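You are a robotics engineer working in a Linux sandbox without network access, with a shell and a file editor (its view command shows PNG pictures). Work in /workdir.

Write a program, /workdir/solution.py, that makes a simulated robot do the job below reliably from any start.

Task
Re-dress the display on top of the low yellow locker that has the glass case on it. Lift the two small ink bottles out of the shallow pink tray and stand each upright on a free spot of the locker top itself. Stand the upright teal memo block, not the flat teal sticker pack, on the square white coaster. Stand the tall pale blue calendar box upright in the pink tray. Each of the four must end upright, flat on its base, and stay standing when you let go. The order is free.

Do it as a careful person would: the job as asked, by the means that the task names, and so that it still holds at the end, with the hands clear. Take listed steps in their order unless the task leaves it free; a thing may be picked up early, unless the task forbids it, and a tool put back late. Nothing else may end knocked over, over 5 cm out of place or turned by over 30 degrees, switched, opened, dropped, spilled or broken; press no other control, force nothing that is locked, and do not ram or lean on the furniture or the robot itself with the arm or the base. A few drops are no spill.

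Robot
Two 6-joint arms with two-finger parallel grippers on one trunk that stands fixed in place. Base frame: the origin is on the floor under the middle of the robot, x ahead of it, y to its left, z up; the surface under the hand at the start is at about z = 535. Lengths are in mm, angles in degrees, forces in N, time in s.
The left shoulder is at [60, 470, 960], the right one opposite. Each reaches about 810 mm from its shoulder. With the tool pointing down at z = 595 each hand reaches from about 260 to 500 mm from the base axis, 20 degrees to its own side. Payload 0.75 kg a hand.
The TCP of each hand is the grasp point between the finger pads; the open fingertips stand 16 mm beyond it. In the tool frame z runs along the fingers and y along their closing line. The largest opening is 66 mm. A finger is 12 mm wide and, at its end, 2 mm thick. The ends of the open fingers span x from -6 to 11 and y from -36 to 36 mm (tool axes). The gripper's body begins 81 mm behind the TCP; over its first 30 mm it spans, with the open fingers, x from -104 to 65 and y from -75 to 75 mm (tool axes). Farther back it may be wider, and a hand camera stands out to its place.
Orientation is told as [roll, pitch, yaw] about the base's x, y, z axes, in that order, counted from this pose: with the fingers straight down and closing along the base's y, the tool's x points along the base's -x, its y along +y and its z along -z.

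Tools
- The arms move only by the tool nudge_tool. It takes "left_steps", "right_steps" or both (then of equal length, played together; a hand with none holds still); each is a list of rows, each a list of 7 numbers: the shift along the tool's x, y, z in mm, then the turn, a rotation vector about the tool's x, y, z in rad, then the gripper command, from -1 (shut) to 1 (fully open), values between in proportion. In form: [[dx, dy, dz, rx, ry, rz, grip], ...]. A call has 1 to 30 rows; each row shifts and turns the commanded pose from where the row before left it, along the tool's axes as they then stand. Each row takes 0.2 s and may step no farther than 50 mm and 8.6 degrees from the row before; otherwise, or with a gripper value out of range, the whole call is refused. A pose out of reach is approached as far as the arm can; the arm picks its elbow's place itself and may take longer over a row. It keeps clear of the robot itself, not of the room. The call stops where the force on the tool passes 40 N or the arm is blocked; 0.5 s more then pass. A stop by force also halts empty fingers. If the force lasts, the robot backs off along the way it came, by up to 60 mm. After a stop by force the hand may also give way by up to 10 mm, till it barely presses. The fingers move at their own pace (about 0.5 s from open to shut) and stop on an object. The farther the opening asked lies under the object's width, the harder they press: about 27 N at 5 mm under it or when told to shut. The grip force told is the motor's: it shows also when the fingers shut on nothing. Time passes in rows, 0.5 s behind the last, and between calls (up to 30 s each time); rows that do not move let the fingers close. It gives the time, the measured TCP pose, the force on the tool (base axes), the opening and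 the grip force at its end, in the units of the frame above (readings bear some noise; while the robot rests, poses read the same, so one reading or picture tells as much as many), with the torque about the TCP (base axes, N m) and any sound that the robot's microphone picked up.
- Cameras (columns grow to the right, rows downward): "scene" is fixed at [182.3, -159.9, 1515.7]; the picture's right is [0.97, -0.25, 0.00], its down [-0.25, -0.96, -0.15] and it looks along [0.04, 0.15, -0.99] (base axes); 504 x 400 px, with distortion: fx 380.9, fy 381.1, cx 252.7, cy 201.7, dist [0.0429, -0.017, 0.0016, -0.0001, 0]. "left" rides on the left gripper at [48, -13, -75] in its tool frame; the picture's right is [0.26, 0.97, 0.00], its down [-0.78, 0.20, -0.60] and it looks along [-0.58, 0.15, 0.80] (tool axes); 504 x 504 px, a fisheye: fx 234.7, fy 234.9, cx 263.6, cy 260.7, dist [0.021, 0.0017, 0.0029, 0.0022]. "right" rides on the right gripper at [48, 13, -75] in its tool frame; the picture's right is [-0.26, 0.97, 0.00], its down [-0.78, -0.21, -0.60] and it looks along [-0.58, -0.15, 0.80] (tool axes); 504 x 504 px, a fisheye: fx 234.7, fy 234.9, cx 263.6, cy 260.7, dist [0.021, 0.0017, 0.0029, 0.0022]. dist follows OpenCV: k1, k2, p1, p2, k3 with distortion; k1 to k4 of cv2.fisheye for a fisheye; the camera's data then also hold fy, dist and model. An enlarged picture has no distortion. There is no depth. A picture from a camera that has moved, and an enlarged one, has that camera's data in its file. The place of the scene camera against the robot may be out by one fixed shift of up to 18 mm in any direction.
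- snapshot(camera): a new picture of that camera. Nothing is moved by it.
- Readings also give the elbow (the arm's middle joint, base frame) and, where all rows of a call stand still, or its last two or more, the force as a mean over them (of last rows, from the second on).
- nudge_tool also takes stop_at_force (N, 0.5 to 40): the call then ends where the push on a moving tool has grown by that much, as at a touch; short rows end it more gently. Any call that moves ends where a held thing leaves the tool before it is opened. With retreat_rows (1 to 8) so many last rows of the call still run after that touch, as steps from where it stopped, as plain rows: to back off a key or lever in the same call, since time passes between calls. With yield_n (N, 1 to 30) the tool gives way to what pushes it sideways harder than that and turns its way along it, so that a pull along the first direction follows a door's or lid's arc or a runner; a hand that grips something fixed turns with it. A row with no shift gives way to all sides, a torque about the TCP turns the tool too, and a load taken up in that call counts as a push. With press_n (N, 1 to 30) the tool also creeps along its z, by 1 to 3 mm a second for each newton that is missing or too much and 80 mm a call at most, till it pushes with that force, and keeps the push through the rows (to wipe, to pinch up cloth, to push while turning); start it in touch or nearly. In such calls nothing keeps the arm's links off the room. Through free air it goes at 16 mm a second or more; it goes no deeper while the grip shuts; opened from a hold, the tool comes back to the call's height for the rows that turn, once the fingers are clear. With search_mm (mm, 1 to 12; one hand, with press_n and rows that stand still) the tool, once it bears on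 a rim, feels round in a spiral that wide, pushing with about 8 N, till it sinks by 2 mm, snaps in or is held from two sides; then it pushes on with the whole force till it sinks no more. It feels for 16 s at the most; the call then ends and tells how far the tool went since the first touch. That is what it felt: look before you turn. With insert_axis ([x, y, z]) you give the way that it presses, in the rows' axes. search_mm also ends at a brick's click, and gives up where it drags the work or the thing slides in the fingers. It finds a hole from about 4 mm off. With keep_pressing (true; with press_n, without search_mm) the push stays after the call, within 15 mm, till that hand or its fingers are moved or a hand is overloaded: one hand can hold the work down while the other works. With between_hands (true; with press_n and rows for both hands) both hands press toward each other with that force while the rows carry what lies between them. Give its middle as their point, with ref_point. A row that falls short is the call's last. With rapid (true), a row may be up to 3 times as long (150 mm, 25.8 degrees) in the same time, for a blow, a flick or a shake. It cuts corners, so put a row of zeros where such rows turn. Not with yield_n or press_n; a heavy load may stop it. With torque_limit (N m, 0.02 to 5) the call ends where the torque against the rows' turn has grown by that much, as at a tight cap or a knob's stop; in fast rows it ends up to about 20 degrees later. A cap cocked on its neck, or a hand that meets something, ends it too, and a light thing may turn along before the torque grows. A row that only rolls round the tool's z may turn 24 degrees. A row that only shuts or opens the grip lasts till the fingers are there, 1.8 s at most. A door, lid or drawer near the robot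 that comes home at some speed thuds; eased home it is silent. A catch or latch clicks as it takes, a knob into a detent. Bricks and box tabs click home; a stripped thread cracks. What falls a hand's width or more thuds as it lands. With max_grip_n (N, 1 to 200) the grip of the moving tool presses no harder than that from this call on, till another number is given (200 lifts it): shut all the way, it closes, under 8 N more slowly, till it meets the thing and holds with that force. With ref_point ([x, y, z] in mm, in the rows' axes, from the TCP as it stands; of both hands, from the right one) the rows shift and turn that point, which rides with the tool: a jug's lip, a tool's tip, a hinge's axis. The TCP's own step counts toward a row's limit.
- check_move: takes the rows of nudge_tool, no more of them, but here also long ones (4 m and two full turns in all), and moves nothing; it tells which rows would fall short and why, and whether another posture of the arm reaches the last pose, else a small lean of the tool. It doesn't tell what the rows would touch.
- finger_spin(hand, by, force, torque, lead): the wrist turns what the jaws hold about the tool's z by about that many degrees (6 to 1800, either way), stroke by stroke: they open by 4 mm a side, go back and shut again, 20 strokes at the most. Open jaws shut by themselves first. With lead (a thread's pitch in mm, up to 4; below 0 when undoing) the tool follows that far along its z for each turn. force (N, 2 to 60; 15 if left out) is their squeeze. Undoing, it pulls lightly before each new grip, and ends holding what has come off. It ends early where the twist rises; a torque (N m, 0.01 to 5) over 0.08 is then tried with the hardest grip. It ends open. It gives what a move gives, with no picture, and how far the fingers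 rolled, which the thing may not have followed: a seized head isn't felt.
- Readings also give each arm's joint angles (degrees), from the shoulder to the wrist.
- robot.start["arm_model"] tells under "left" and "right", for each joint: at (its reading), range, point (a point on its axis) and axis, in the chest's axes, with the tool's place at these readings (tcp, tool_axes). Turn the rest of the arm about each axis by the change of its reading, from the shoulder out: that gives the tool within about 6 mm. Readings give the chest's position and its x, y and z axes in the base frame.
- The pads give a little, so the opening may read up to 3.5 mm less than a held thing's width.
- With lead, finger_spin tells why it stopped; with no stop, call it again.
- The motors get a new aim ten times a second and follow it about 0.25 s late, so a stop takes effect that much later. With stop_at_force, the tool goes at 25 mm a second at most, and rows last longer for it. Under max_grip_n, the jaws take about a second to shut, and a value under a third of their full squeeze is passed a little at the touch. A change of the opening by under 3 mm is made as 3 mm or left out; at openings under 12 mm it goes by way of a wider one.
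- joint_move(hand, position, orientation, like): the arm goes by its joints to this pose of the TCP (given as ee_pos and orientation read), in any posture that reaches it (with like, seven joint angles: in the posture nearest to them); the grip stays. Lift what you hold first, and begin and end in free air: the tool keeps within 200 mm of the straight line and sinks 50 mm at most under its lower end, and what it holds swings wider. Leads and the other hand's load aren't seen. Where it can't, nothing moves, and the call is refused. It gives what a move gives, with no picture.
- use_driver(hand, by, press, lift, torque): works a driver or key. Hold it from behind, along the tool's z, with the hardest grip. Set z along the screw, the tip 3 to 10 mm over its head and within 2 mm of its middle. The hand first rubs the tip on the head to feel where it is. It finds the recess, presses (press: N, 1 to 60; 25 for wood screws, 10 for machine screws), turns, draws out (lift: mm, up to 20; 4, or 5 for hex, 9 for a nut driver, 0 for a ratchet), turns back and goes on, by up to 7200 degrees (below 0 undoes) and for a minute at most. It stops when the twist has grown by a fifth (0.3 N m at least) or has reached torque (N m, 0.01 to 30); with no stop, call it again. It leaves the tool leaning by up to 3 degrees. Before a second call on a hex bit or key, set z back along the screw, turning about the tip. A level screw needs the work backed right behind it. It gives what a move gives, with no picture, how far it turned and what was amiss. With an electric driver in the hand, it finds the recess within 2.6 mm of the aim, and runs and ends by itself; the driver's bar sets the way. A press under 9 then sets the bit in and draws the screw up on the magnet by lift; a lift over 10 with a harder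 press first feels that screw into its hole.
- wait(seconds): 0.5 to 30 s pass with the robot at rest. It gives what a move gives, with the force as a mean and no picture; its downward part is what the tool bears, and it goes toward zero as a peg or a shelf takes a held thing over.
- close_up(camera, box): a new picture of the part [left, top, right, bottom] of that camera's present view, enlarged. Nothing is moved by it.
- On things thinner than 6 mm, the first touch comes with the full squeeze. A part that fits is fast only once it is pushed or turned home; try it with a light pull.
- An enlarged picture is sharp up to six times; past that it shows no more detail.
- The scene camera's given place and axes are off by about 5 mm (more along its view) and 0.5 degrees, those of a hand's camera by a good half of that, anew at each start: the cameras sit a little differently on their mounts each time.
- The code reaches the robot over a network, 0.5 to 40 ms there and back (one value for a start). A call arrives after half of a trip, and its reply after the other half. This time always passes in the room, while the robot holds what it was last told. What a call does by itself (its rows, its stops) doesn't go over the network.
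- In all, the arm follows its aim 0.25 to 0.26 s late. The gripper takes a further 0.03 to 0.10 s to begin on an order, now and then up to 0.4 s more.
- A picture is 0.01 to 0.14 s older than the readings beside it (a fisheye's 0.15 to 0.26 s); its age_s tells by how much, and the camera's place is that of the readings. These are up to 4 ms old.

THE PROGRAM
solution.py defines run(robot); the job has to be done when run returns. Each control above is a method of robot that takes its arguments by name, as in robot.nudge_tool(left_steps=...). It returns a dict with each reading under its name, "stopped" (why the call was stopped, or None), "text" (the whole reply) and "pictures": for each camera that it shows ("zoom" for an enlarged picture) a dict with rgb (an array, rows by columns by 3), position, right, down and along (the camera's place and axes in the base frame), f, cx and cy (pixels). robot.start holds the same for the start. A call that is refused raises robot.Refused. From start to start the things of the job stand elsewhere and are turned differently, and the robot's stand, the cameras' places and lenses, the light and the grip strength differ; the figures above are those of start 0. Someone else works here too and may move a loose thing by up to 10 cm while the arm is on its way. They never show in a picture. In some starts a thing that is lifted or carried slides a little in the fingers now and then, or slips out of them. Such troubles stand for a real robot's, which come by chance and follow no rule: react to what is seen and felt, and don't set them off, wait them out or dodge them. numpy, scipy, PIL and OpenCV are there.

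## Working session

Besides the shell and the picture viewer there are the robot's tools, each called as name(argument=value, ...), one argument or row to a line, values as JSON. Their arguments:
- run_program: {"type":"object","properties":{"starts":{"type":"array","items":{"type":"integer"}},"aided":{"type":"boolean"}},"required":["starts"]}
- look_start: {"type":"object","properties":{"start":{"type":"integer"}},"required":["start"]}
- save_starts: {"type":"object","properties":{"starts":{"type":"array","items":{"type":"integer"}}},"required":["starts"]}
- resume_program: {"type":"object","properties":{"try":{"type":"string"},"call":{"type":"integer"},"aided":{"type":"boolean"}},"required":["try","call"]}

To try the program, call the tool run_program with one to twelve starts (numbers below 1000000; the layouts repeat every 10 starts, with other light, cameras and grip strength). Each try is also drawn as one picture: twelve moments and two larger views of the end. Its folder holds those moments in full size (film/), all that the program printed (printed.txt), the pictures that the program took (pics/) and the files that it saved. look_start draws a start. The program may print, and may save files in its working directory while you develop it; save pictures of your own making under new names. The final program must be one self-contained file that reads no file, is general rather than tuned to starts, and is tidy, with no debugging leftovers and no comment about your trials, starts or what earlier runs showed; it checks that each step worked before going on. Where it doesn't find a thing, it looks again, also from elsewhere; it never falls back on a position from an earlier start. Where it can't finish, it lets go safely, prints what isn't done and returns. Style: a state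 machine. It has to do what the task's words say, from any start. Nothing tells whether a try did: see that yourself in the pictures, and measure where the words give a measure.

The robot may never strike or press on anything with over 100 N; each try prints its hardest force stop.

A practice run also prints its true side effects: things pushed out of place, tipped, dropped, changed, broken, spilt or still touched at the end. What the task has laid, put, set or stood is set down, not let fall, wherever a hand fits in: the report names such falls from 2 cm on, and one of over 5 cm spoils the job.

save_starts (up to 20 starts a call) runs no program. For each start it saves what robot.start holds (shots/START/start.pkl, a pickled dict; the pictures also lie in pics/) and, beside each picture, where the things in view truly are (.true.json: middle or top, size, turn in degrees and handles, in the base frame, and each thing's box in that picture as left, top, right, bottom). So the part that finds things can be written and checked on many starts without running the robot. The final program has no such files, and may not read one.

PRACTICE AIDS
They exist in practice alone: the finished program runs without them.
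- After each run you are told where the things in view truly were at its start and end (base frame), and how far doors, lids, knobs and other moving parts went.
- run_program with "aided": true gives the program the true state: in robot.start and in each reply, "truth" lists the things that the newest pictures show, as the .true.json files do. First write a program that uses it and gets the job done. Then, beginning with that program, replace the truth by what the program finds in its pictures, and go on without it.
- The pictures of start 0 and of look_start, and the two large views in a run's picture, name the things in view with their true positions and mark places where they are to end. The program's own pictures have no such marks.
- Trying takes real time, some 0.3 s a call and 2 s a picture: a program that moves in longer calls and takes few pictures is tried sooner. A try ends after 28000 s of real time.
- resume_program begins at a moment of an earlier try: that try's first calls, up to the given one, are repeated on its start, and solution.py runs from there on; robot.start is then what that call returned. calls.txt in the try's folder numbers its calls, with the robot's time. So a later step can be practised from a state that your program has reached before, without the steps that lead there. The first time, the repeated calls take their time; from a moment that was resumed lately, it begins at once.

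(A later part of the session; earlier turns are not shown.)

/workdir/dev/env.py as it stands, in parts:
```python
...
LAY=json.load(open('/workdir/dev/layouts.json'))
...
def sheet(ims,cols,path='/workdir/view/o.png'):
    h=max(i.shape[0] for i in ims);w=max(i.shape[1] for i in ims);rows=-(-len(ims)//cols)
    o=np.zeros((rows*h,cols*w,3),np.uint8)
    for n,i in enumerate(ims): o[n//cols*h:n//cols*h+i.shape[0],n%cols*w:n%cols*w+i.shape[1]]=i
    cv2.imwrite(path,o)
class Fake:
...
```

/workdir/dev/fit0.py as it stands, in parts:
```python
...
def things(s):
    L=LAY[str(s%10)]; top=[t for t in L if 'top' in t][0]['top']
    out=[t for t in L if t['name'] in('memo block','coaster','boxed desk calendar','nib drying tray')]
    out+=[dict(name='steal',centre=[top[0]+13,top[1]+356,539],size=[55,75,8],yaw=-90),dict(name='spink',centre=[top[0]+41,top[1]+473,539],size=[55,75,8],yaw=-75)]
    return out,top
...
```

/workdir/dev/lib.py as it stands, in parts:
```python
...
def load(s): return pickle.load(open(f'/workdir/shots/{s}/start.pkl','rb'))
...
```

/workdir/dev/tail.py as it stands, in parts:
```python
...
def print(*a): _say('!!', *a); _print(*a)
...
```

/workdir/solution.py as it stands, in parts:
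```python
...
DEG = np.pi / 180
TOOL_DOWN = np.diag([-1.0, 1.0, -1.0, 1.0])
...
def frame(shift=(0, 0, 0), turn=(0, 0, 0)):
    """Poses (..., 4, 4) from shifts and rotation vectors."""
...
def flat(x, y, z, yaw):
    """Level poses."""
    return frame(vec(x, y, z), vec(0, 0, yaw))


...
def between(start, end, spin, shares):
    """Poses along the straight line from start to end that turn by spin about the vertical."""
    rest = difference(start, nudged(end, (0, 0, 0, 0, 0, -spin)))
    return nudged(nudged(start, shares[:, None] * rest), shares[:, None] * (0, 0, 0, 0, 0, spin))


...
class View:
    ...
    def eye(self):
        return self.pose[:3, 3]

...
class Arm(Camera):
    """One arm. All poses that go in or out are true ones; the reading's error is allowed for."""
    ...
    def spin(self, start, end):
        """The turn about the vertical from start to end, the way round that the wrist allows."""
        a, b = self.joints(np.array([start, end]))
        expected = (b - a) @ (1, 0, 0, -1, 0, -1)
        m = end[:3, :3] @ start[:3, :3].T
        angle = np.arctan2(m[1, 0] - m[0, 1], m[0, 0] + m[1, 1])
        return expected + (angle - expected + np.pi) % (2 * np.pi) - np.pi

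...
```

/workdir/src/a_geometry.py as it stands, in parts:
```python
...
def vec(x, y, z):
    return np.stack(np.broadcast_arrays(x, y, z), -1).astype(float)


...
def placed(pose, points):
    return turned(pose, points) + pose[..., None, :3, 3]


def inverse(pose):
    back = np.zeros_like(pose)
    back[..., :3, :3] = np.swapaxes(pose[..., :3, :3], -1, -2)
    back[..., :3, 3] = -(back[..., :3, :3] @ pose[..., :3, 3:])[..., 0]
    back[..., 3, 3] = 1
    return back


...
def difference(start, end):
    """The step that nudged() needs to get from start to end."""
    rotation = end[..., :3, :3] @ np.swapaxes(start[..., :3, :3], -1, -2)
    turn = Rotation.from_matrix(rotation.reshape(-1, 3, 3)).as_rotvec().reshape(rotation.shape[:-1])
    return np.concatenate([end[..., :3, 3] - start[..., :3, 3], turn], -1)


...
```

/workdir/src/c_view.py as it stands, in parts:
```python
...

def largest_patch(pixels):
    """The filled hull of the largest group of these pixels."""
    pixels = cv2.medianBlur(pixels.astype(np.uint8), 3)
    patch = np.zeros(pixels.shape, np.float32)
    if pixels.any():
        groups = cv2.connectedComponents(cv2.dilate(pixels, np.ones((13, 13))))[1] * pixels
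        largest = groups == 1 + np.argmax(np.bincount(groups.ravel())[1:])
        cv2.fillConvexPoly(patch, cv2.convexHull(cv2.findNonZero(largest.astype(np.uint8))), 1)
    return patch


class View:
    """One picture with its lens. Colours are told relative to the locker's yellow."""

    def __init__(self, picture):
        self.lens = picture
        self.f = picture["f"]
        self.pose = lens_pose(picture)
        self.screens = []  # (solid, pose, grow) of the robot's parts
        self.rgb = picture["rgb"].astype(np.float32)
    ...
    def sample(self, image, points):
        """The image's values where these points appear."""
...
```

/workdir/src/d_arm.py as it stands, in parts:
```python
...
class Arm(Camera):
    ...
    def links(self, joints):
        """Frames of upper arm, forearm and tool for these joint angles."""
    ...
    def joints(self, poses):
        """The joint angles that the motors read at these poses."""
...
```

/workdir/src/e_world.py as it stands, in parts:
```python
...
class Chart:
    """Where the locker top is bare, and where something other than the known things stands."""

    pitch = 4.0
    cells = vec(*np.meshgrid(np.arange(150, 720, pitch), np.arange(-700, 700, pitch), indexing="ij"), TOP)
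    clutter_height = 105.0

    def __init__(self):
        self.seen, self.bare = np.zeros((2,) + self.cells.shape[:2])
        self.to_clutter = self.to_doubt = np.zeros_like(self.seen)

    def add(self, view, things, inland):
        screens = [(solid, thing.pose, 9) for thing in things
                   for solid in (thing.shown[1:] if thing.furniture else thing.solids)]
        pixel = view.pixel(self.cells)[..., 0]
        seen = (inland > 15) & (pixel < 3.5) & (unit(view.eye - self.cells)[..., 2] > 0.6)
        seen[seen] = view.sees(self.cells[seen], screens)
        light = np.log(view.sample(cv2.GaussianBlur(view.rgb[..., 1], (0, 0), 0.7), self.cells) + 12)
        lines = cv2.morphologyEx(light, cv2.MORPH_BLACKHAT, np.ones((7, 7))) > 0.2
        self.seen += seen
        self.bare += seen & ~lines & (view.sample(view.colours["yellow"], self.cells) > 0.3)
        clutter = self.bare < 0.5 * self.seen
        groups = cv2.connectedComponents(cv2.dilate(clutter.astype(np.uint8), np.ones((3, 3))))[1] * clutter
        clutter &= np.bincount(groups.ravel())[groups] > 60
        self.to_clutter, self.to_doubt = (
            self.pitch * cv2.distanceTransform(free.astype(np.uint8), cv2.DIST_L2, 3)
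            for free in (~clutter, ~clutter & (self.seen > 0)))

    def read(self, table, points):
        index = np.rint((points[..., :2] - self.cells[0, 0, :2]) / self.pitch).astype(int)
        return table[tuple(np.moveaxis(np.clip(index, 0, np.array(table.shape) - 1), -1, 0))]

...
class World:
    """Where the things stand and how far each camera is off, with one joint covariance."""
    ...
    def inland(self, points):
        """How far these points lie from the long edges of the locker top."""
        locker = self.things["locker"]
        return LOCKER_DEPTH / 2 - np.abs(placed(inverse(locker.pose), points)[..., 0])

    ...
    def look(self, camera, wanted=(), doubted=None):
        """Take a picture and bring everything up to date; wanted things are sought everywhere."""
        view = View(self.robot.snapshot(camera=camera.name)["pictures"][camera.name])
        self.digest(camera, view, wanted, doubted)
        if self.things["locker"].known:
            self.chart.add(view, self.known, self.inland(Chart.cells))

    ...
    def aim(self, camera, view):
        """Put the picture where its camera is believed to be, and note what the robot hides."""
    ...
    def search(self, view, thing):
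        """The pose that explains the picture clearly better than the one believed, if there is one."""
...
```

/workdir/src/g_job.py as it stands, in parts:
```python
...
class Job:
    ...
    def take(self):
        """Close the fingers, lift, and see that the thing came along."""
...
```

```bash
cd /workdir && cat > dev/v.py <<'E'
exec(open('/workdir/dev/env.py').read())
D=pickle.load(open('/workdir/runs/008_start3/log.pkl','rb'))
n,k,r=D['log'][6]
for a,b in r.items(): print(a,b)
print({a:b for a,b in D['start'].items() if a not in ('pictures','text','truth')}.keys())
E
python3 dev/v.py; SZ=420 COLS=3 python3 dev/show.py 008_start3 45 57 62 77 29 chart
```

```text
stopped None
time 28.8
left_ee_pos [298.7, 447.2, 850.0]
left_orientation [-0.8, -0.4, 0.1]
left_ft_force [5.2, 0.6, -4.2]
left_wrist_torque [0.0, -0.04, 0.01]
left_gripper_width 66.0
left_grip_force 0.1
left_joint angles [4.8, -5.9, 0.0, 141.6, 1.1, 43.8, 4.0]
left_elbow [88.0, 468.2, 1264.9]
right_ee_pos [313.1, -78.1, 783.4]
right_orientation [-2.1, 22.2, 176.7]
right_ft_force [0.0, -0.5, 6.6]
right_wrist_torque [-0.08, 0.59, 0.01]
right_gripper_width 66.0
right_grip_force 0.0
right_joint angles [65.5, 33.1, 0.0, 101.5, -32.2, 39.6, -87.6]
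right_elbow [149.1, -276.0, 1179.0]
right hand out of reach, approached as far as the arm can row 14 (row 14: the arm would meet the robot's body; short by 14.0 mm and 0.0 degrees)
right joints allow a turn about the tool's z of [260.0, -80.0]
chest position [-0.1, -0.0, 960.0]
chest axes [[1.0, 0.0, 0.0], [0.0, 1.0, 0.0], [0.0, 0.0, 1.0]]
truth [{'name': 'ink bottle', 'centre': [293.0, -82.0, 567.0], 'size': [42.0, 34.0, 56.0], 'yaw': 95.0, 'tilt': 0, 'foot_top_z': [539.0, 595.0]}, {'name': 'near locker top', 'top': [420.0, -140.0, 535.0], 'size': [1560.0, 300.0], 'yaw': -90.0}, {'name': 'ink bottle', 'centre': [363.0, -76.0, 567.0], 'size': [42.0, 34.0, 56.0], 'yaw': 95.0, 'tilt': 0, 'foot_top_z': [539.0, 595.0]}, {'name': 'memo block', 'centre': [556.0, 268.0, 585.0], 'size': [85.0, 30.0, 100.0], 'yaw': -60.0, 'tilt': 0, 'foot_top_z': [535.0, 635.0]}, {'name': 'coaster', 'centre': [398.0, 67.0, 537.0], 'size': [95.0, 95.0, 4.0], 'yaw': -93.0, 'tilt': 0, 'foot_top_z': [535.0, 539.0]}, {'name': 'boxed desk calendar', 'centre': [421.0, -223.0, 590.0], 'size': [120.0, 45.0, 110.0], 'yaw': -171.0, 'tilt': 0, 'foot_top_z': [535.0, 645.0]}, {'name': 'nib drying tray', 'centre': [328.0, -79.0, 542.0], 'size': [140.0, 110.0, 14.0], 'yaw': -175.0, 'tilt': 0, 'foot_top_z': [535.0, 549.0]}, {'name': 'wooden bookmark', 'centre': [520.0, 85.0, 640.0], 'size': [36.0, 200.0, 2.0], 'yaw': -90.0, 'tilt': 75, 'foot_top_z': [543.0, 737.0]}, {'name': 'wooden bookmark', 'centre': [523.0, 85.0, 640.0], 'size': [36.0, 200.0, 2.0], 'yaw': -90.0, 'tilt': 75, 'foot_top_z': [543.0, 737.0]}, {'name': 'wooden bookmark', 'centre': [569.0, -24.0, 633.0], 'size': [36.0, 200.0, 2.0], 'yaw': -90.0, 'tilt': 62, 'foot_top_z': [544.0, 721.0]}, {'name': 'wooden bookmark', 'centre': [526.0, 85.0, 640.0], 'size':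 [36.0, 200.0, 2.0], 'yaw': -90.0, 'tilt': 75, 'foot_top_z': [543.0, 737.0]}, {'name': 'wooden bookmark', 'centre': [571.0, -24.0, 632.0], 'size': [36.0, 200.0, 2.0], 'yaw': -90.0, 'tilt': 62, 'foot_top_z': [544.0, 721.0]}, {'name': 'wooden bookmark', 'centre': [574.0, -24.0, 633.0], 'size': [36.0, 200.0, 2.0], 'yaw': -90.0, 'tilt': 62, 'foot_top_z': [544.0, 721.0]}, {'name': 'guest book', 'centre': [390.0, 500.0, 559.0], 'size': [150.0, 200.0, 16.0], 'yaw': -86.0, 'tilt': 0, 'foot_top_z': [551.0, 567.0]}, {'name': 'display glass', 'centre': [510.0, 85.0, 600.0], 'size': [66.0, 63.0, 130.0], 'yaw': 0.0, 'tilt': 0, 'foot_top_z': [535.0, 665.0]}, {'name': 'display glass', 'centre': [540.0, -24.0, 573.0], 'size': [66.0, 63.0, 75.0], 'yaw': 0.0, 'tilt': 0, 'foot_top_z': [535.0, 610.0]}]
pictures {}
dict_keys(['stopped', 'time', 'left_ee_pos', 'left_orientation', 'left_ft_force', 'left_wrist_torque', 'left_gripper_width', 'left_grip_force', 'left_joint angles', 'left_elbow', 'right_ee_pos', 'right_orientation', 'right_ft_force', 'right_wrist_torque', 'right_gripper_width', 'right_grip_force', 'right_joint angles', 'right_elbow', 'chest position', 'chest axes', 'arm_model'])
```

View /workdir/view/o.png

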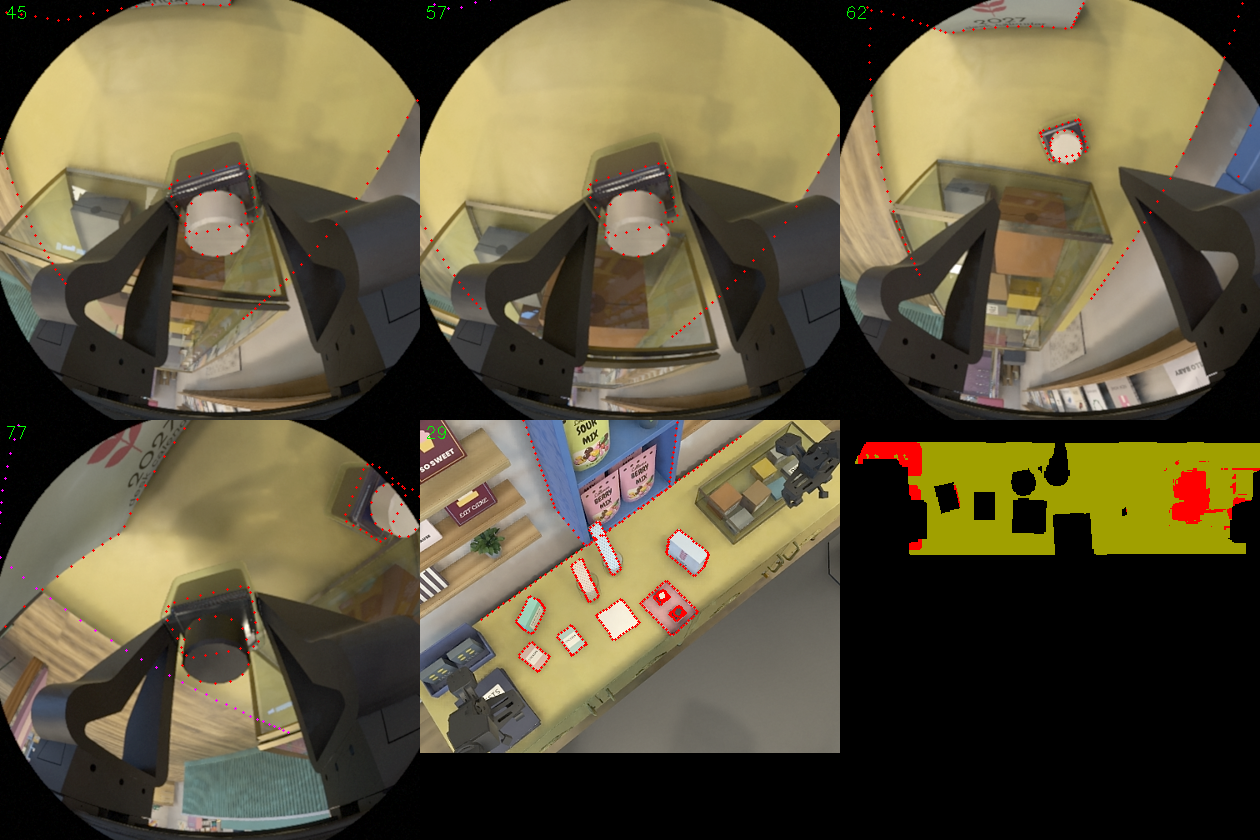

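View /workdir/runs/008_start3/film.png

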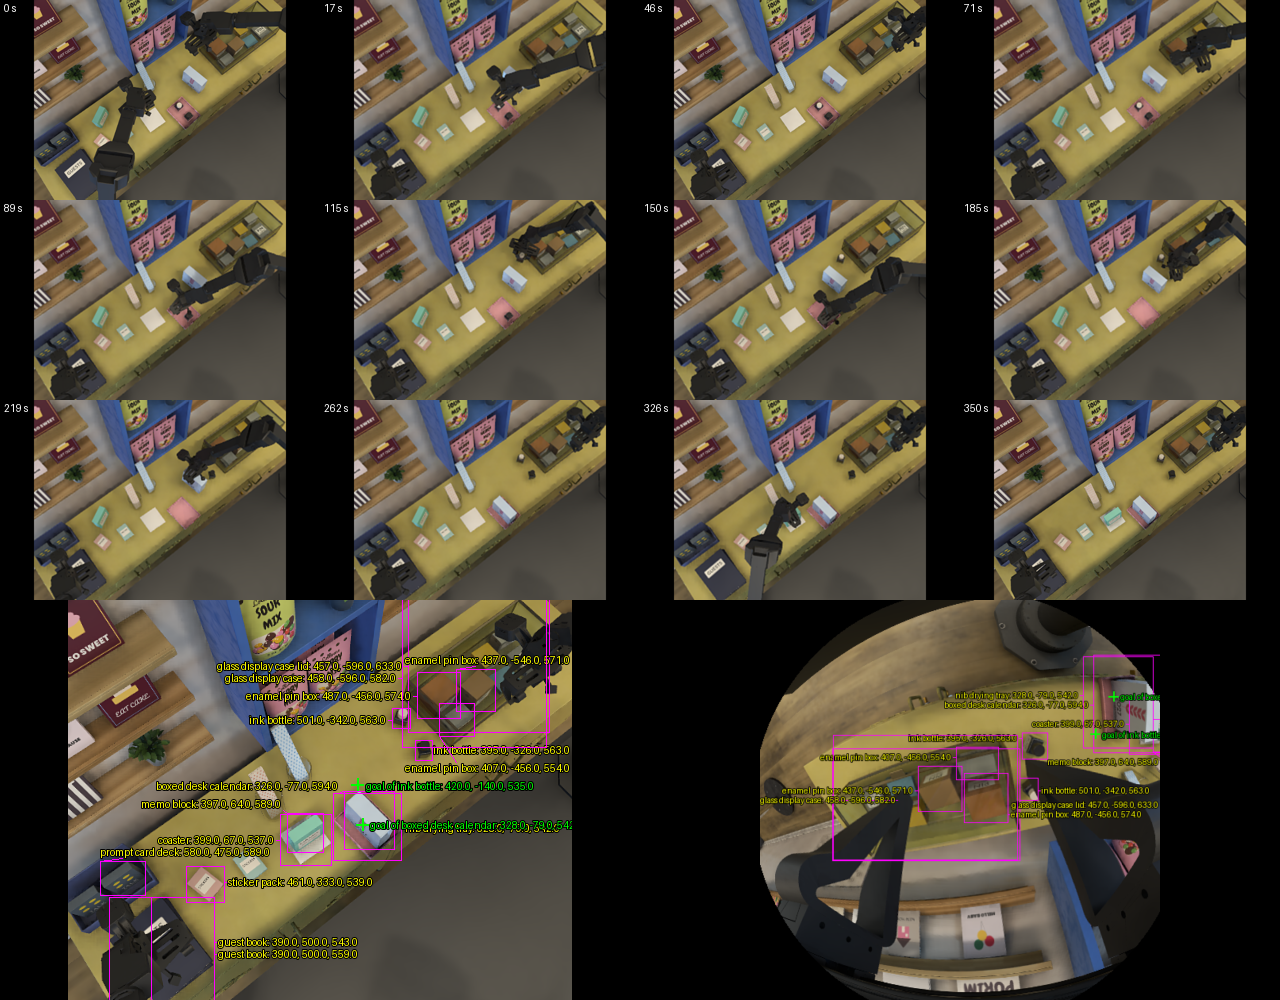

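```bash
cd /workdir && cat > dev/v.py <<'E'
exec(open('/workdir/dev/env.py').read())
import collections
for s in range(10):
    L=[]
    for f in glob.glob(f'shots/{s}/pics/*.true.json')+glob.glob(f'shots/{s}/*.true.json'):
        d=json.load(open(f)); d=d if isinstance(d,list) else d.get('things',d)
        L+=[x for x in d if 'case' in x['name'] or 'pin box' in x['name']]
    print(s,sorted({(x['name'][-8:],tuple(x.get('centre',[])),tuple(x['size']),x['yaw']) for x in L})[:12])
ims=[]
for run,n in (('008_start3',3),('008_start1',3),('008_start4',3),('008_start8',3)):
    D=pickle.load(open(f'/workdir/runs/{run}/log.pkl','rb'))
    r=[r for a,k,r in D['log'] if a=='snapshot'][0]
    rgb=r['pictures']['scene']['rgb']
    light=np.log(cv2.GaussianBlur(rgb[...,1].astype(np.float32),(0,0),.7)+12)
    bh=cv2.morphologyEx(light,cv2.MORPH_BLACKHAT,np.ones((7,7)))
    ims+= [cv2.resize(rgb[:250,254:,::-1],None,fx=1.5,fy=1.5,interpolation=cv2.INTER_CUBIC), cv2.resize(np.uint8(255*np.clip(bh/.3,0,1))[:250,254:,None].repeat(3,2),None,fx=1.5,fy=1.5,interpolation=cv2.INTER_CUBIC)]
sheet(ims,4)
E
python3 dev/v.py | cut -c1-700
```

```text
0 []
1 []
2 []
3 []
4 [(' pin box', (490.0, -440.0, 574.0), (80.0, 70.0, 70.0), -88.0)]
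5 []
6 []
7 [(' pin box', (440.0, -490.0, 574.0), (80.0, 70.0, 70.0), -88.0)]
8 []
9 []
```

View /workdir/view/o.png

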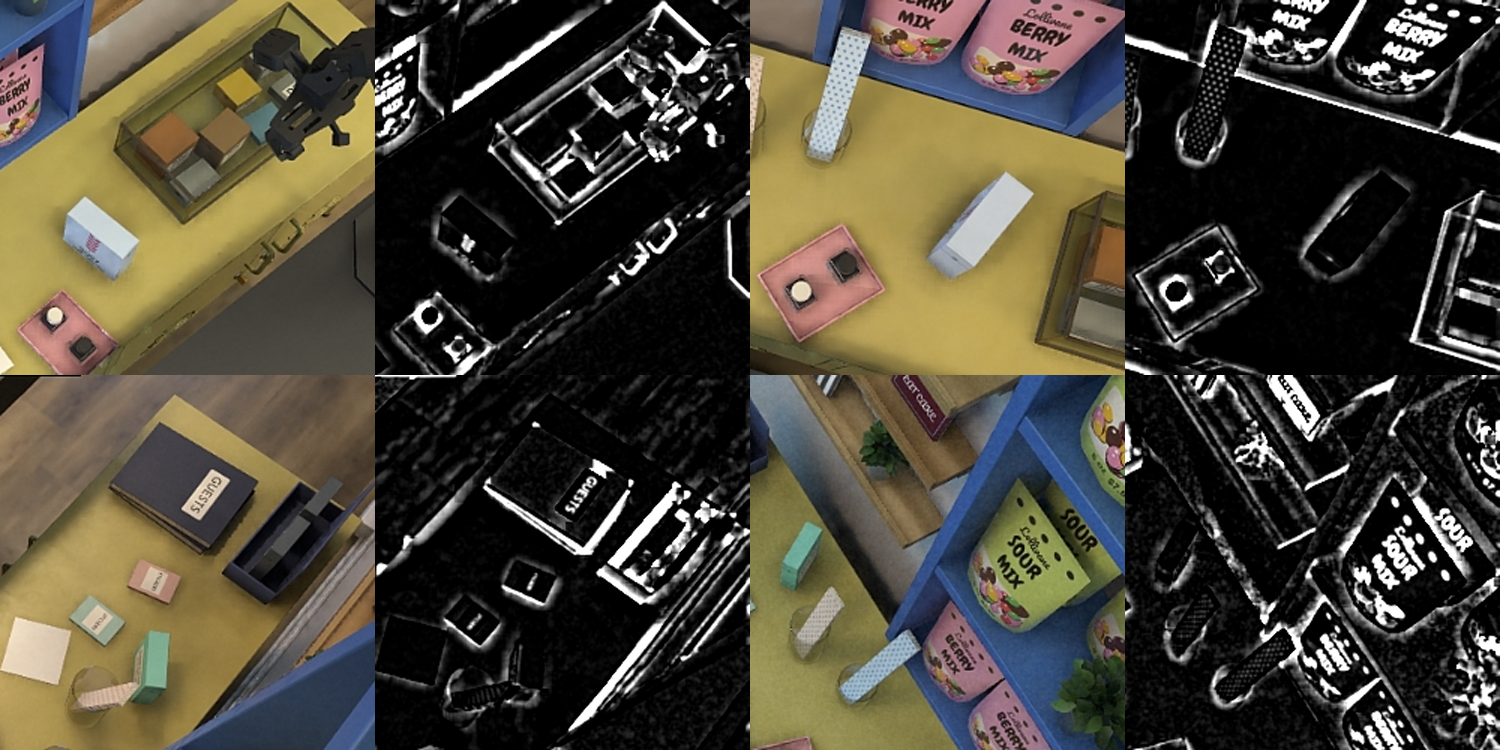

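```bash
cd /workdir && cat dev/t_log.py; cat dev/lib.py | head -45; python3 - <<'E'
import pickle,glob
for run in sorted(glob.glob('/workdir/runs/008*')):
    D=pickle.load(open(run+'/log.pkl','rb')); S={}
    for n,k,r in D['log']:
        for x in r.get('truth',[]):
            if 'case' in x['name'] or 'deck' in x['name'] or 'book' == x['name'][-4:] or 'holder' in x['name']: S.setdefault((x['name'],str(x['size'])),x)
    print(run); [print('  ',x) for x in S.values()]
E
```

```text
exec(open('/workdir/dev/env.py').read())
ims=[]
for s in map(int,sys.argv[1:]):
    D=pickle.load(open(f'runs/005_start{s}/log.pkl','rb')); w=World(Fake(D['start'])); A=dict(zip(HANDS,w.arms))
    for i,e in enumerate(D['log']):
        t0=time.time()
        if 'r' in e:
            for a in w.arms: a.take(e['r'])
        if 'scene' in e: cam,v=w.scene,View(e['scene'])
        elif 'pic' in e and i in(3,4,8,13,16,21,27,28,40,45): cam,v=A[e['h']],View(e['pic'])
        else: continue
        w.digest(cam,v,w.things.values())
        print(s,i,cam.name[0],'%.1fs'%(time.time()-t0),cam.error*[1,1,1,57,57,57],' '.join('%s %d/%d'%(t.name[:3],t.sighting*100,t.visible*100) for t in w.known))
        if i in(2,16,45): ims.append(drawn(w,v,1.3,True))
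        if i in(2,45): print('   ',{k[:3]:v for k,v in errs(w,LAY[str(s%10)]).items()},w.things['locker'].pose[:3,3],{t.name[:3]:round(t.score,2) for t in w.things.values() if hasattr(t,'score')})
sheet(ims,3)
import json,pickle,numpy as np,cv2,glob,os
from scipy.spatial.transform import Rotation as Rot
def Rz(a):
    c,s=np.cos(a),np.sin(a); return np.array([[c,-s,0],[s,c,0],[0,0,1.]])
def camR(p):
    R=np.array([p['right'],p['down'],p['along']],float).T
    u,_,v=np.linalg.svd(R); return u@v
def proj(p,P,R=None,t=None):
    R=camR(p) if R is None else R; t=np.array(p['position']) if t is None else t
    q=(np.asarray(P,float)-t)@R
    m=p.get('model'); fy=p.get('fy',p['f'])
    if m=='fisheye':
        r=np.hypot(q[...,0],q[...,1])+1e-12; th=np.arctan2(r,q[...,2]); k=p['dist']
        d=th*(1+k[0]*th**2+k[1]*th**4+k[2]*th**6+k[3]*th**8)
        x,y=q[...,0]/r*d,q[...,1]/r*d
    else:
        x,y=q[...,0]/q[...,2],q[...,1]/q[...,2]
        if m=='radial':
            k1,k2,p1,p2,k3=p['dist']; r2=x*x+y*y; g=1+k1*r2+k2*r2**2+k3*r2**3
            x,y=x*g+2*p1*x*y+p2*(r2+2*x*x),y*g+p1*(r2+2*y*y)+2*p2*x*y
    return np.stack([x*p['f']+p['cx'],y*fy+p['cy']],-1)
def boxedges(c,s,yaw):
    V=np.array([[i,j,k] for i in(-.5,.5) for j in(-.5,.5) for k in(-.5,.5)])*s
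    V=V@Rz(np.radians(yaw)).T+c
    return [(V[a],V[b]) for a in range(8) for b in range(a) if bin(a^b).count('1')==1]
def truth(s):
    th={}
    for c in ['scene','left','right']:
        for t in json.load(open(f'/workdir/shots/{s}/pics/000_{c}.true.json'))['things']:
            th[(t['name'],tuple(t.get('centre',t.get('top'))))]=t
    return list(th.values())
def load(s): return pickle.load(open(f'/workdir/shots/{s}/start.pkl','rb'))
def overlay(p,things,k=2,R=None,t=None):
    im=cv2.resize(np.ascontiguousarray(p['rgb'][:,:,::-1]),None,fx=k,fy=k,interpolation=cv2.INTER_CUBIC)
    for th in things:
        if 'top' in th: E=boxedges(np.array(th['top']),np.array(th['size']+[0]),th['yaw'])
        elif th['tilt']>20: continue
        else: E=boxedges(np.array(th['centre']),np.array(th['size']),th['yaw'])
        for a,b in E:
            uv=(proj(p,np.linspace(a,b,40),R,t)+.5)*k-.5
            if np.abs(uv).max()<1e4: cv2.polylines(im,[np.int32(uv*16)],False,(0,0,255),1,cv2.LINE_AA,4)
    return imTraceback (most recent call last):
  File "<stdin>", line 6, in <module>
KeyError: 'size'
```

```bash
cd /workdir && python3 - <<'E'
import pickle,glob
for run in sorted(glob.glob('/workdir/runs/008*')):
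    D=pickle.load(open(run+'/log.pkl','rb')); S={}
    for n,k,r in D['log']:
        for x in r.get('truth',[]):
            if 'case' in x['name'] or 'deck' in x['name'] or 'book' == x['name'][-4:] or 'holder' in x['name']: S.setdefault((x['name'],str(x.get('size'))),x)
    print(run); [print('  ',list(x.values())) for x in S.values()]
E
python3 - <<'E'
import re
p='/workdir/src/e_world.py'; s=open(p).read()
old=s[s.index('        light = np.log(view.sample(cv2.Gauss'):s.index('        self.to_clutter, self.to_doubt = (')]
new='''        light = np.log(view.sample(cv2.GaussianBlur(view.rgb[..., 1], (0, 0), 0.7), self.cells) + 12)
        lines = seen & (cv2.morphologyEx(light, cv2.MORPH_BLACKHAT, np.ones((9, 9))) > 0.17)
        covered = seen & (view.sample(view.colours["yellow"], self.cells) < 0.3)
        for patch in patches(covered | lines, 5):  # glass shows only by its frame and its contents
            if (patch & covered).sum() > self.least:
                covered = covered | hull(patch)
        self.seen += seen
        self.bare += seen & ~covered
        clutter = np.zeros_like(seen)
        for patch in patches(self.bare < 0.5 * self.seen, 3):
            clutter |= patch & (patch.sum() > self.least)
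'''
s=s.replace(old,new).replace('    clutter_height = 105.0\n','    clutter_height = 105.0\n    least = 60  # cells; smaller patches are shade or noise\n')
open(p,'w').write(s)
p='/workdir/src/c_view.py'; s=open(p).read()
old=s[s.index('def largest_patch'):s.index('class View')]
new='''def patches(pixels, gap):
    """The groups of these pixels that lie within gap of each other, the largest first."""
    groups = cv2.connectedComponents(cv2.dilate(pixels.astype(np.uint8), np.ones((gap, gap))))[1] * pixels
    sizes = np.bincount(groups.ravel())[1:]
    return [groups == 1 + k for k in np.argsort(-sizes) if sizes[k] > 20]


def hull(pixels):
    filled = np.zeros(pixels.shape, np.uint8)
    return cv2.fillConvexPoly(filled, cv2.convexHull(cv2.findNonZero(pixels.astype(np.uint8))), 1) > 0


def largest_patch(pixels):
    groups = patches(cv2.medianBlur(pixels.astype(np.uint8), 3) > 0, 13)
    return (hull(groups[0]) if groups else np.zeros(pixels.shape)).astype(np.float32)


'''
s=s.replace(old,new); open(p,'w').write(s)
E
cat > dev/t_chart.py <<'E'
exec(open('/workdir/dev/env.py').read())
ims=[]
for run in sys.argv[1:]:
  for run in sorted(glob.glob(f'/workdir/runs/{run}*')):
    D=pickle.load(open(run+'/log.pkl','rb')); w=World(Fake(D['start'])); cams={c.name:c for c in [w.scene,*w.arms]}; n=0
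    S=int(run.split('start')[1].split('_')[0]); top=[t for t in LAY[str(S%10)] if 'top' in t][0]['top']
    def pic():
        c=w.chart; im=np.zeros(c.seen.shape+(3,),np.uint8); im[c.seen>0]=(0,160,160); im[c.bare<.5*c.seen]=(0,90,160); im[c.to_clutter==0]=(0,0,255)
        im=cv2.resize(im,None,fx=1.4,fy=1.4,interpolation=cv2.INTER_NEAREST)
        f=lambda x,y:(int((y+700+2)/4*1.4),int((x-150+2)/4*1.4))
        cv2.rectangle(im,f(top[0]-60,top[1]-640),f(top[0]+140,top[1]-240),(255,255,255),1)
        return im[::-1,::-1][20:180]
    for name,k,r in D['log']:
        if name!='snapshot':
            for a in w.arms: a.take(r)
            continue
        b=r['belief']; cam=cams[k['camera']]; v=View(r['pictures'][k['camera']])
        cam.error=difference(cam.read,b['view']@inverse(cam.mount))
        for t in w.things.values():
            t.known=t.name in b['things']
            if t.known: t.pose=b['things'][t.name][0]
        w.aim(cam,v)
        if w.things['locker'].known: w.chart.add(v,w.known,w.inland(Chart.cells))
        n+=1
        if n in (1,5): ims.append(pic())
    ims.append(pic())
sheet(ims,3)
E
python3 dev/t_chart.py 008
```

```text
/workdir/runs/008_start1
   ['guest book', [390.0, 500.0, 559.0], [150.0, 200.0, 16.0], -86.0, 0, [551.0, 567.0]]
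   ['glass display case lid', [459.0, -580.0, 633.0], [[356.0, -580.0, 633.0]], 'turns', [0.0, 1.0, 0.0], [555.0, -580.0, 632.0], -0.0, [0.0, 100.0]]
   ['glass display case', [460.0, -580.0, 582.0], [400.0, 190.0, 95.0], -90.0, 0, [535.0, 630.0]]
   ['prompt card deck', [580.0, 475.0, 589.0], [75.0, 22.0, 100.0], -90.0, 0, [539.0, 639.0]]
/workdir/runs/008_start3
   ['guest book', [390.0, 500.0, 559.0], [150.0, 200.0, 16.0], -86.0, 0, [551.0, 567.0]]
   ['glass display case lid', [459.0, -580.0, 633.0], [[356.0, -580.0, 633.0]], 'turns', [0.0, 1.0, 0.0], [555.0, -580.0, 632.0], -0.0, [0.0, 100.0]]
   ['glass display case', [460.0, -580.0, 582.0], [400.0, 190.0, 95.0], -90.0, 0, [535.0, 630.0]]
   ['prompt card deck', [580.0, 475.0, 589.0], [75.0, 22.0, 100.0], -90.0, 0, [539.0, 639.0]]
   ['pocket notebook', [740.0, 442.0, 786.0], [105.0, 135.0, 10.0], -90.0, 72, [720.0, 851.0]]
/workdir/runs/008_start4
   ['guest book', [390.0, 500.0, 559.0], [150.0, 200.0, 16.0], -86.0, 0, [551.0, 567.0]]
   ['glass display case lid', [459.0, -580.0, 633.0], [[356.0, -580.0, 633.0]], 'turns', [0.0, 1.0, 0.0], [555.0, -580.0, 632.0], -0.0, [0.0, 100.0]]
   ['glass display case', [460.0, -580.0, 582.0], [400.0, 190.0, 95.0], -90.0, 0, [535.0, 630.0]]
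   ['prompt card deck', [580.0, 475.0, 589.0], [75.0, 22.0, 100.0], -90.0, 0, [539.0, 639.0]]
   ['pocket notebook', [740.0, 442.0, 786.0], [105.0, 135.0, 10.0], -90.0, 72, [720.0, 851.0]]
/workdir/runs/008_start8
   ['guest book', [340.0, 450.0, 559.0], [150.0, 200.0, 16.0], -86.0, 0, [551.0, 567.0]]
   ['glass display case lid', [409.0, -630.0, 633.0], [[306.0, -630.0, 633.0]], 'turns', [0.0, 1.0, 0.0], [505.0, -630.0, 632.0], -0.0, [0.0, 100.0]]
   ['prompt card deck', [530.0, 425.0, 589.0], [75.0, 22.0, 100.0], -90.0, 0, [539.0, 639.0]]
   ['glass display case', [410.0, -630.0, 582.0], [400.0, 190.0, 95.0], -90.0, 0, [535.0, 630.0]]
```

View /workdir/view/o.png

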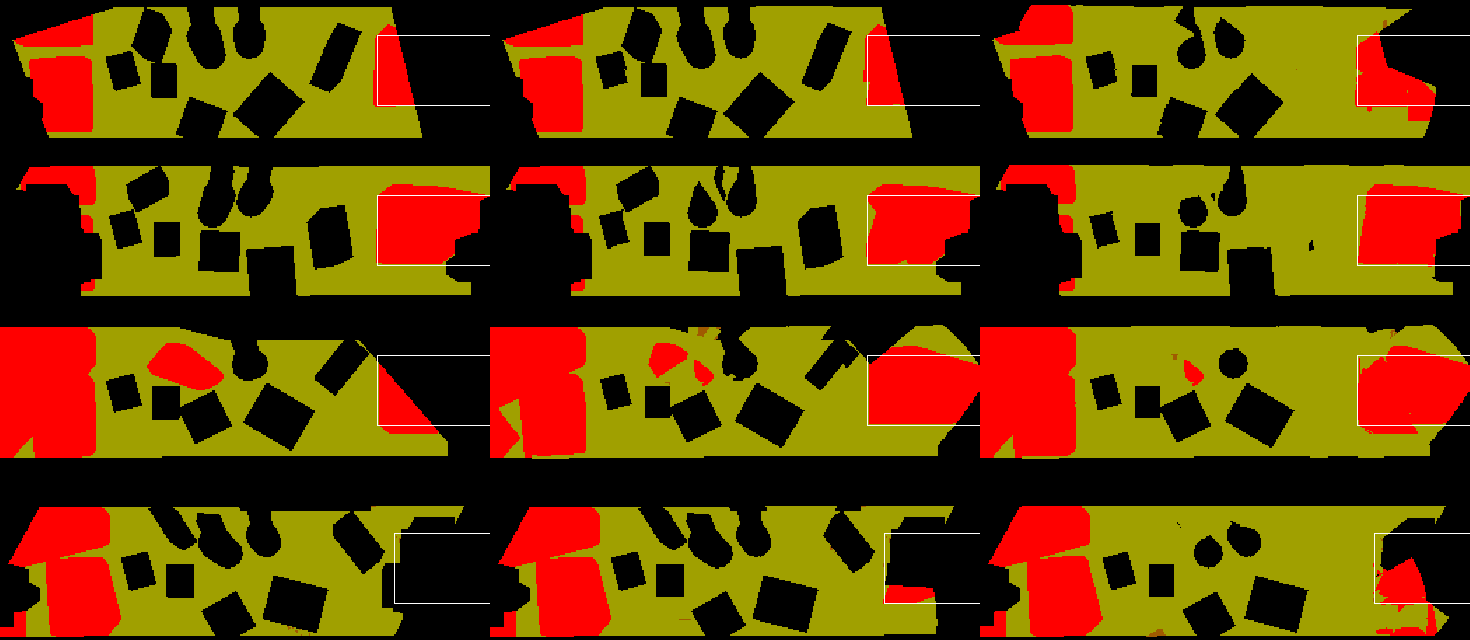

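```bash
cd /workdir && cat src/[a-d]_*.py > solution.py && cat >> solution.py <<'E'

import pickle
def run(robot):
    arm=Arm(robot,'right'); out=[]
    def step(a,b): return [*map(float,difference(np.eye(4),inverse(a)@b)),1.0]
    for z in (575,625,700,780,860):
      for y in (0,-100,-200,-300):
        for yaw in (0,90,180,270):
          for lean in (0,24):
            R=frame(turn=(0,-lean*DEG,0))@flat(0,0,0,yaw*DEG)@TOOL_DOWN
            A=frame((400,y,z))@R
            poses=[arm.read,between(arm.read,A,arm.spin(arm.read,A),np.array([.5]))[0]]+[frame((x,y,z))@R for x in range(400,130,-10)]
            try: r=robot.check_move(right_steps=[step(a,b) for a,b in zip(poses,poses[1:])])
            except robot.Refused as e: r=dict(text=str(e))
            out.append((z,y,yaw,lean,r['text']))
    pickle.dump(out,open('probe.pkl','wb'))
E
python3 -c "import solution"
```

```text
(no output)
```

run_program(
  starts=[3],
  aided=true,
)

```text
start 3: the program ran to its end; ended at 2 s after 160 calls; force stops 0; side effects: none; picture: runs/009_start3/film.png
truly, at the start (base frame, mm): ink bottle middle [293.0, -82.0, 567.0], turned 95.0 degrees; near locker top top [420.0, -140.0, 535.0], turned -90.0 degrees; ink bottle middle [363.0, -76.0, 567.0], turned 95.0 degrees; memo block middle [556.0, 268.0, 585.0], turned -60.0 degrees; coaster middle [398.0, 67.0, 537.0], turned -93.0 degrees; boxed desk calendar middle [421.0, -223.0, 590.0], turned -171.0 degrees; nib drying tray middle [328.0, -79.0, 542.0], turned -175.0 degrees; wooden bookmark middle [520.0, 85.0, 640.0], turned -90.0 degrees; wooden bookmark middle [523.0, 85.0, 640.0], turned -90.0 degrees; wooden bookmark middle [526.0, 85.0, 640.0], turned -90.0 degrees; display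 glass middle [510.0, 85.0, 600.0], turned 0.0 degrees; candy pouch middle [655.0, -212.0, 750.0], turned -91.0 degrees; potted plant middle [648.0, -238.0, 1022.0], turned 61.0 degrees; sticker pack middle [433.0, 216.0, 539.0], turned -90.0 degrees; wooden bookmark middle [569.0, -24.0, 633.0], turned -90.0 degrees; wooden bookmark middle [571.0, -24.0, 632.0], turned -90.0 degrees
truly, at the end (base frame, mm): ink bottle middle [293.0, -82.0, 567.0], turned 95.0 degrees; near locker top top [420.0, -140.0, 535.0], turned -90.0 degrees; ink bottle middle [363.0, -76.0, 567.0], turned 95.0 degrees; memo block middle [556.0, 268.0, 585.0], turned -60.0 degrees; coaster middle [398.0, 67.0, 537.0], turned -93.0 degrees; boxed desk calendar middle [421.0, -223.0, 590.0], turned -171.0 degrees; nib drying tray middle [328.0, -79.0, 542.0], turned -175.0 degrees; wooden bookmark middle [520.0, 85.0, 640.0], turned -90.0 degrees; wooden bookmark middle [523.0, 85.0, 640.0], turned -90.0 degrees; wooden bookmark middle [526.0, 85.0, 640.0], turned -90.0 degrees; display glass middle [510.0, 85.0, 600.0], turned 0.0 degrees; candy pouch middle [655.0, -212.0, 750.0], turned -91.0 degrees; potted plant middle [648.0, -238.0, 1022.0], turned 61.0 degrees; sticker pack middle [433.0, 216.0, 539.0], turned -90.0 degrees; wooden bookmark middle [569.0, -24.0, 633.0], turned -90.0 degrees; wooden bookmark middle [571.0, -24.0, 632.0], turned -90.0 degrees
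```

```bash
cd /workdir && python3 - <<'E'
import pickle,re
O=pickle.load(open('runs/009_start3/probe.pkl','rb'))
print(O[5][4][:900]); print()
T={}
for z,y,yaw,lean,t in O:
    m=re.search(r"row (\d+): ([^;]*);",t)
    T.setdefault((z,y),[]).append('%s%s'%(400-10*(int(m[1])-2),'B' if 'body' in m[2] else 'j' if 'joint' in m[2] else '?') if m else '---')
print('cols yaw0 l0,l24, yaw90 .., 180, 270')
for k,v in T.items(): print(k,*v)
print({re.sub(r'[\d.]+','#',m) for *_,t in O for m in re.findall(r"row \d+: ([^;]*);",t)})
E
```

```text
right hand would fall short: row 2, 3, 4, 5, 6, 7, 8, 9, 10, 11, 12, 13, 14, 15, 16, 17, 18, 19, 20, 21, 22, 23, 24, 25, 26, 27, 28 (row 2: joint 2 at its end (1 is at the shoulder); short by 71.0 mm and 33.0 degrees; no clear posture reaches the last pose from here)

cols yaw0 l0,l24, yaw90 .., 180, 270
(575, 0) 400j 400j 400j 400j 400j 400j 400j 400j
(575, -100) 400j 300B 400j 300B 220B 310B 400j 300B
(575, -200) 220B 270B 220B 270B 220B 270B 220B 270B
(575, -300) 200B 370j 200B 270B 200B 270B 200B 270B
(625, 0) 400j 400j 400j 400j 400j 400j 400j 400j
(625, -100) 200B 280B 200B 280B 200B 280B 200B 280B
(625, -200) 200B 270B 200B 270B 200B 270B 200B 270B
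(625, -300) 200B 350j 200B 270B 200B 270B 200B 270B
(700, 0) 230B 260B 390? 270B 390? 310B 390? 350j
(700, -100) 230B 260B 240B 260B 280B 310B 240B 400j
(700, -200) 230B 270B 240B 270B 280B 310B 240B 270B
(700, -300) 230B 260j 240B 260B 280B 310B 240B 260B
(780, 0) 190B 260B 230B 270B 190B 300B 230B 310j
(780, -100) 190B 260B 230B 270B 190B 300B 230B 350j
(780, -200) 190B 260B 230B 270B 190B 310B 230B 360j
(780, -300) 190B 260B 230B 270B 190B 310B 230B 370j
(860, 0) 400? --- 400? 400? 400? --- --- 270j
(860, -100) --- --- --- 150B --- --- --- 290j
(860, -200) --- --- --- 190B --- --- --- 280j
(860, -300) --- --- --- 190B --- --- --- 240j
{'joint # at its end (# is at the shoulder)', 'the arm would meet the other arm', "the arm would meet the robot's body"}
```

```bash
cd /workdir && cat > dev/v.py <<'E'
exec(open('/workdir/dev/env.py').read())
import re
from scipy.optimize import minimize
O=pickle.load(open('runs/009_start3/probe.pkl','rb'))
arm=Arm(Fake(load(3)),'right'); xs=np.arange(400,130,-10); data=[]
for z,y,yaw,lean,t in O:
    m=re.search(r"row (\d+): ([^;]*);",t)
    if m and 'body' not in m[2]: continue
    R=frame(turn=(0,-lean*DEG,0))@flat(0,0,0,yaw*DEG)@TOOL_DOWN
    P=frame(vec(xs,y,z))@R; u,f,tl=arm.links(arm.joints(P))
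    data.append(((z,y,yaw,lean),400-10*(int(m[1])-2)+5 if m else 135,P,f))
def model(p,P,f):
    X,Z0,Z1,rf,rh,rm,rp,rc=p
    pts=np.concatenate([placed(f,vec([150,200,250,300],0,0)),placed(P,np.array([(0,0,-160),(0,0,-120),(-78,0,-112),(0,50,-95),(0,-50,-95),(50,13,-77),(0,35,-40),(0,-35,-40.)]))],1)
    r=np.array([rf]*4+[rh]*2+[rm,rp,rp,rc,20,20])
    d=np.hypot(np.maximum(pts[...,0]-X,0),np.maximum(0,np.maximum(Z0-pts[...,2],pts[...,2]-Z1)))-r
    return d.min(1)
def res(p):
    return np.array([np.interp(x,xs[::-1],model(p,P,f)[::-1]) if x>135 else min(0,model(p,P,f).min()) for k,x,P,f in data])
best=None
for s in range(6):
    p0=np.array([165,790,850,40,40,35,30,25])+np.random.randn(8)*10*(s>0)
    r=minimize(lambda p:(np.abs(res(p))**1.5).mean(),p0,method='Nelder-Mead',options=dict(maxfev=1200))
    if best is None or r.fun<best.fun: best=r
print(best.x,best.fun); R=res(best.x); print(np.sort(R).round())
print([(d[0],round(x)) for d,x in zip(data,R) if abs(x)>10])
E
timeout 500 python3 dev/v.py
```

```text
[177.4 777.8 863.   23.3  27.2  22.1  15.1   7.6] 10.462171099435542
[-11. -11.  -9.  -9.  -9.  -9.  -9.  -9.  -9.  -9.  -8.  -8.  -8.  -8.  -7.  -7.  -7.  -5.  -5.  -5.  -5.  -5.  -4.  -4.  -4.  -4.  -2.  -2.  -2.  -2.  -2.  -2.  -2.  -2.  -2.  -2.  -2.  -2.  -1.
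  -1.  -1.  -1.  -1.  -0.  -0.  -0.  -0.  -0.  -0.  -0.  -0.  -0.  -0.  -0.  -0.   0.   0.   0.   0.   0.   0.   0.   0.   0.   0.   0.   0.   0.   0.   0.   0.   0.   0.   0.   0.   0.   0.   0.
   0.   0.   0.   0.   0.   0.   0.   0.   0.   0.   1.   1.   1.   2.   2.   2.   3.   3.   3.   3.   3.   3.   3.   3.   3.   3.   3.   4.   4.   4.   4.   8.   8.   8.   8.   8.   8.   9.  17.
  20.  20.  20.  20.]
[((575, -100, 180, 24), 17), ((575, -200, 0, 0), 20), ((575, -200, 90, 0), 20), ((575, -200, 180, 0), 20), ((575, -200, 270, 0), 20), ((780, 0, 180, 24), -11), ((780, -100, 180, 24), -11)]
```

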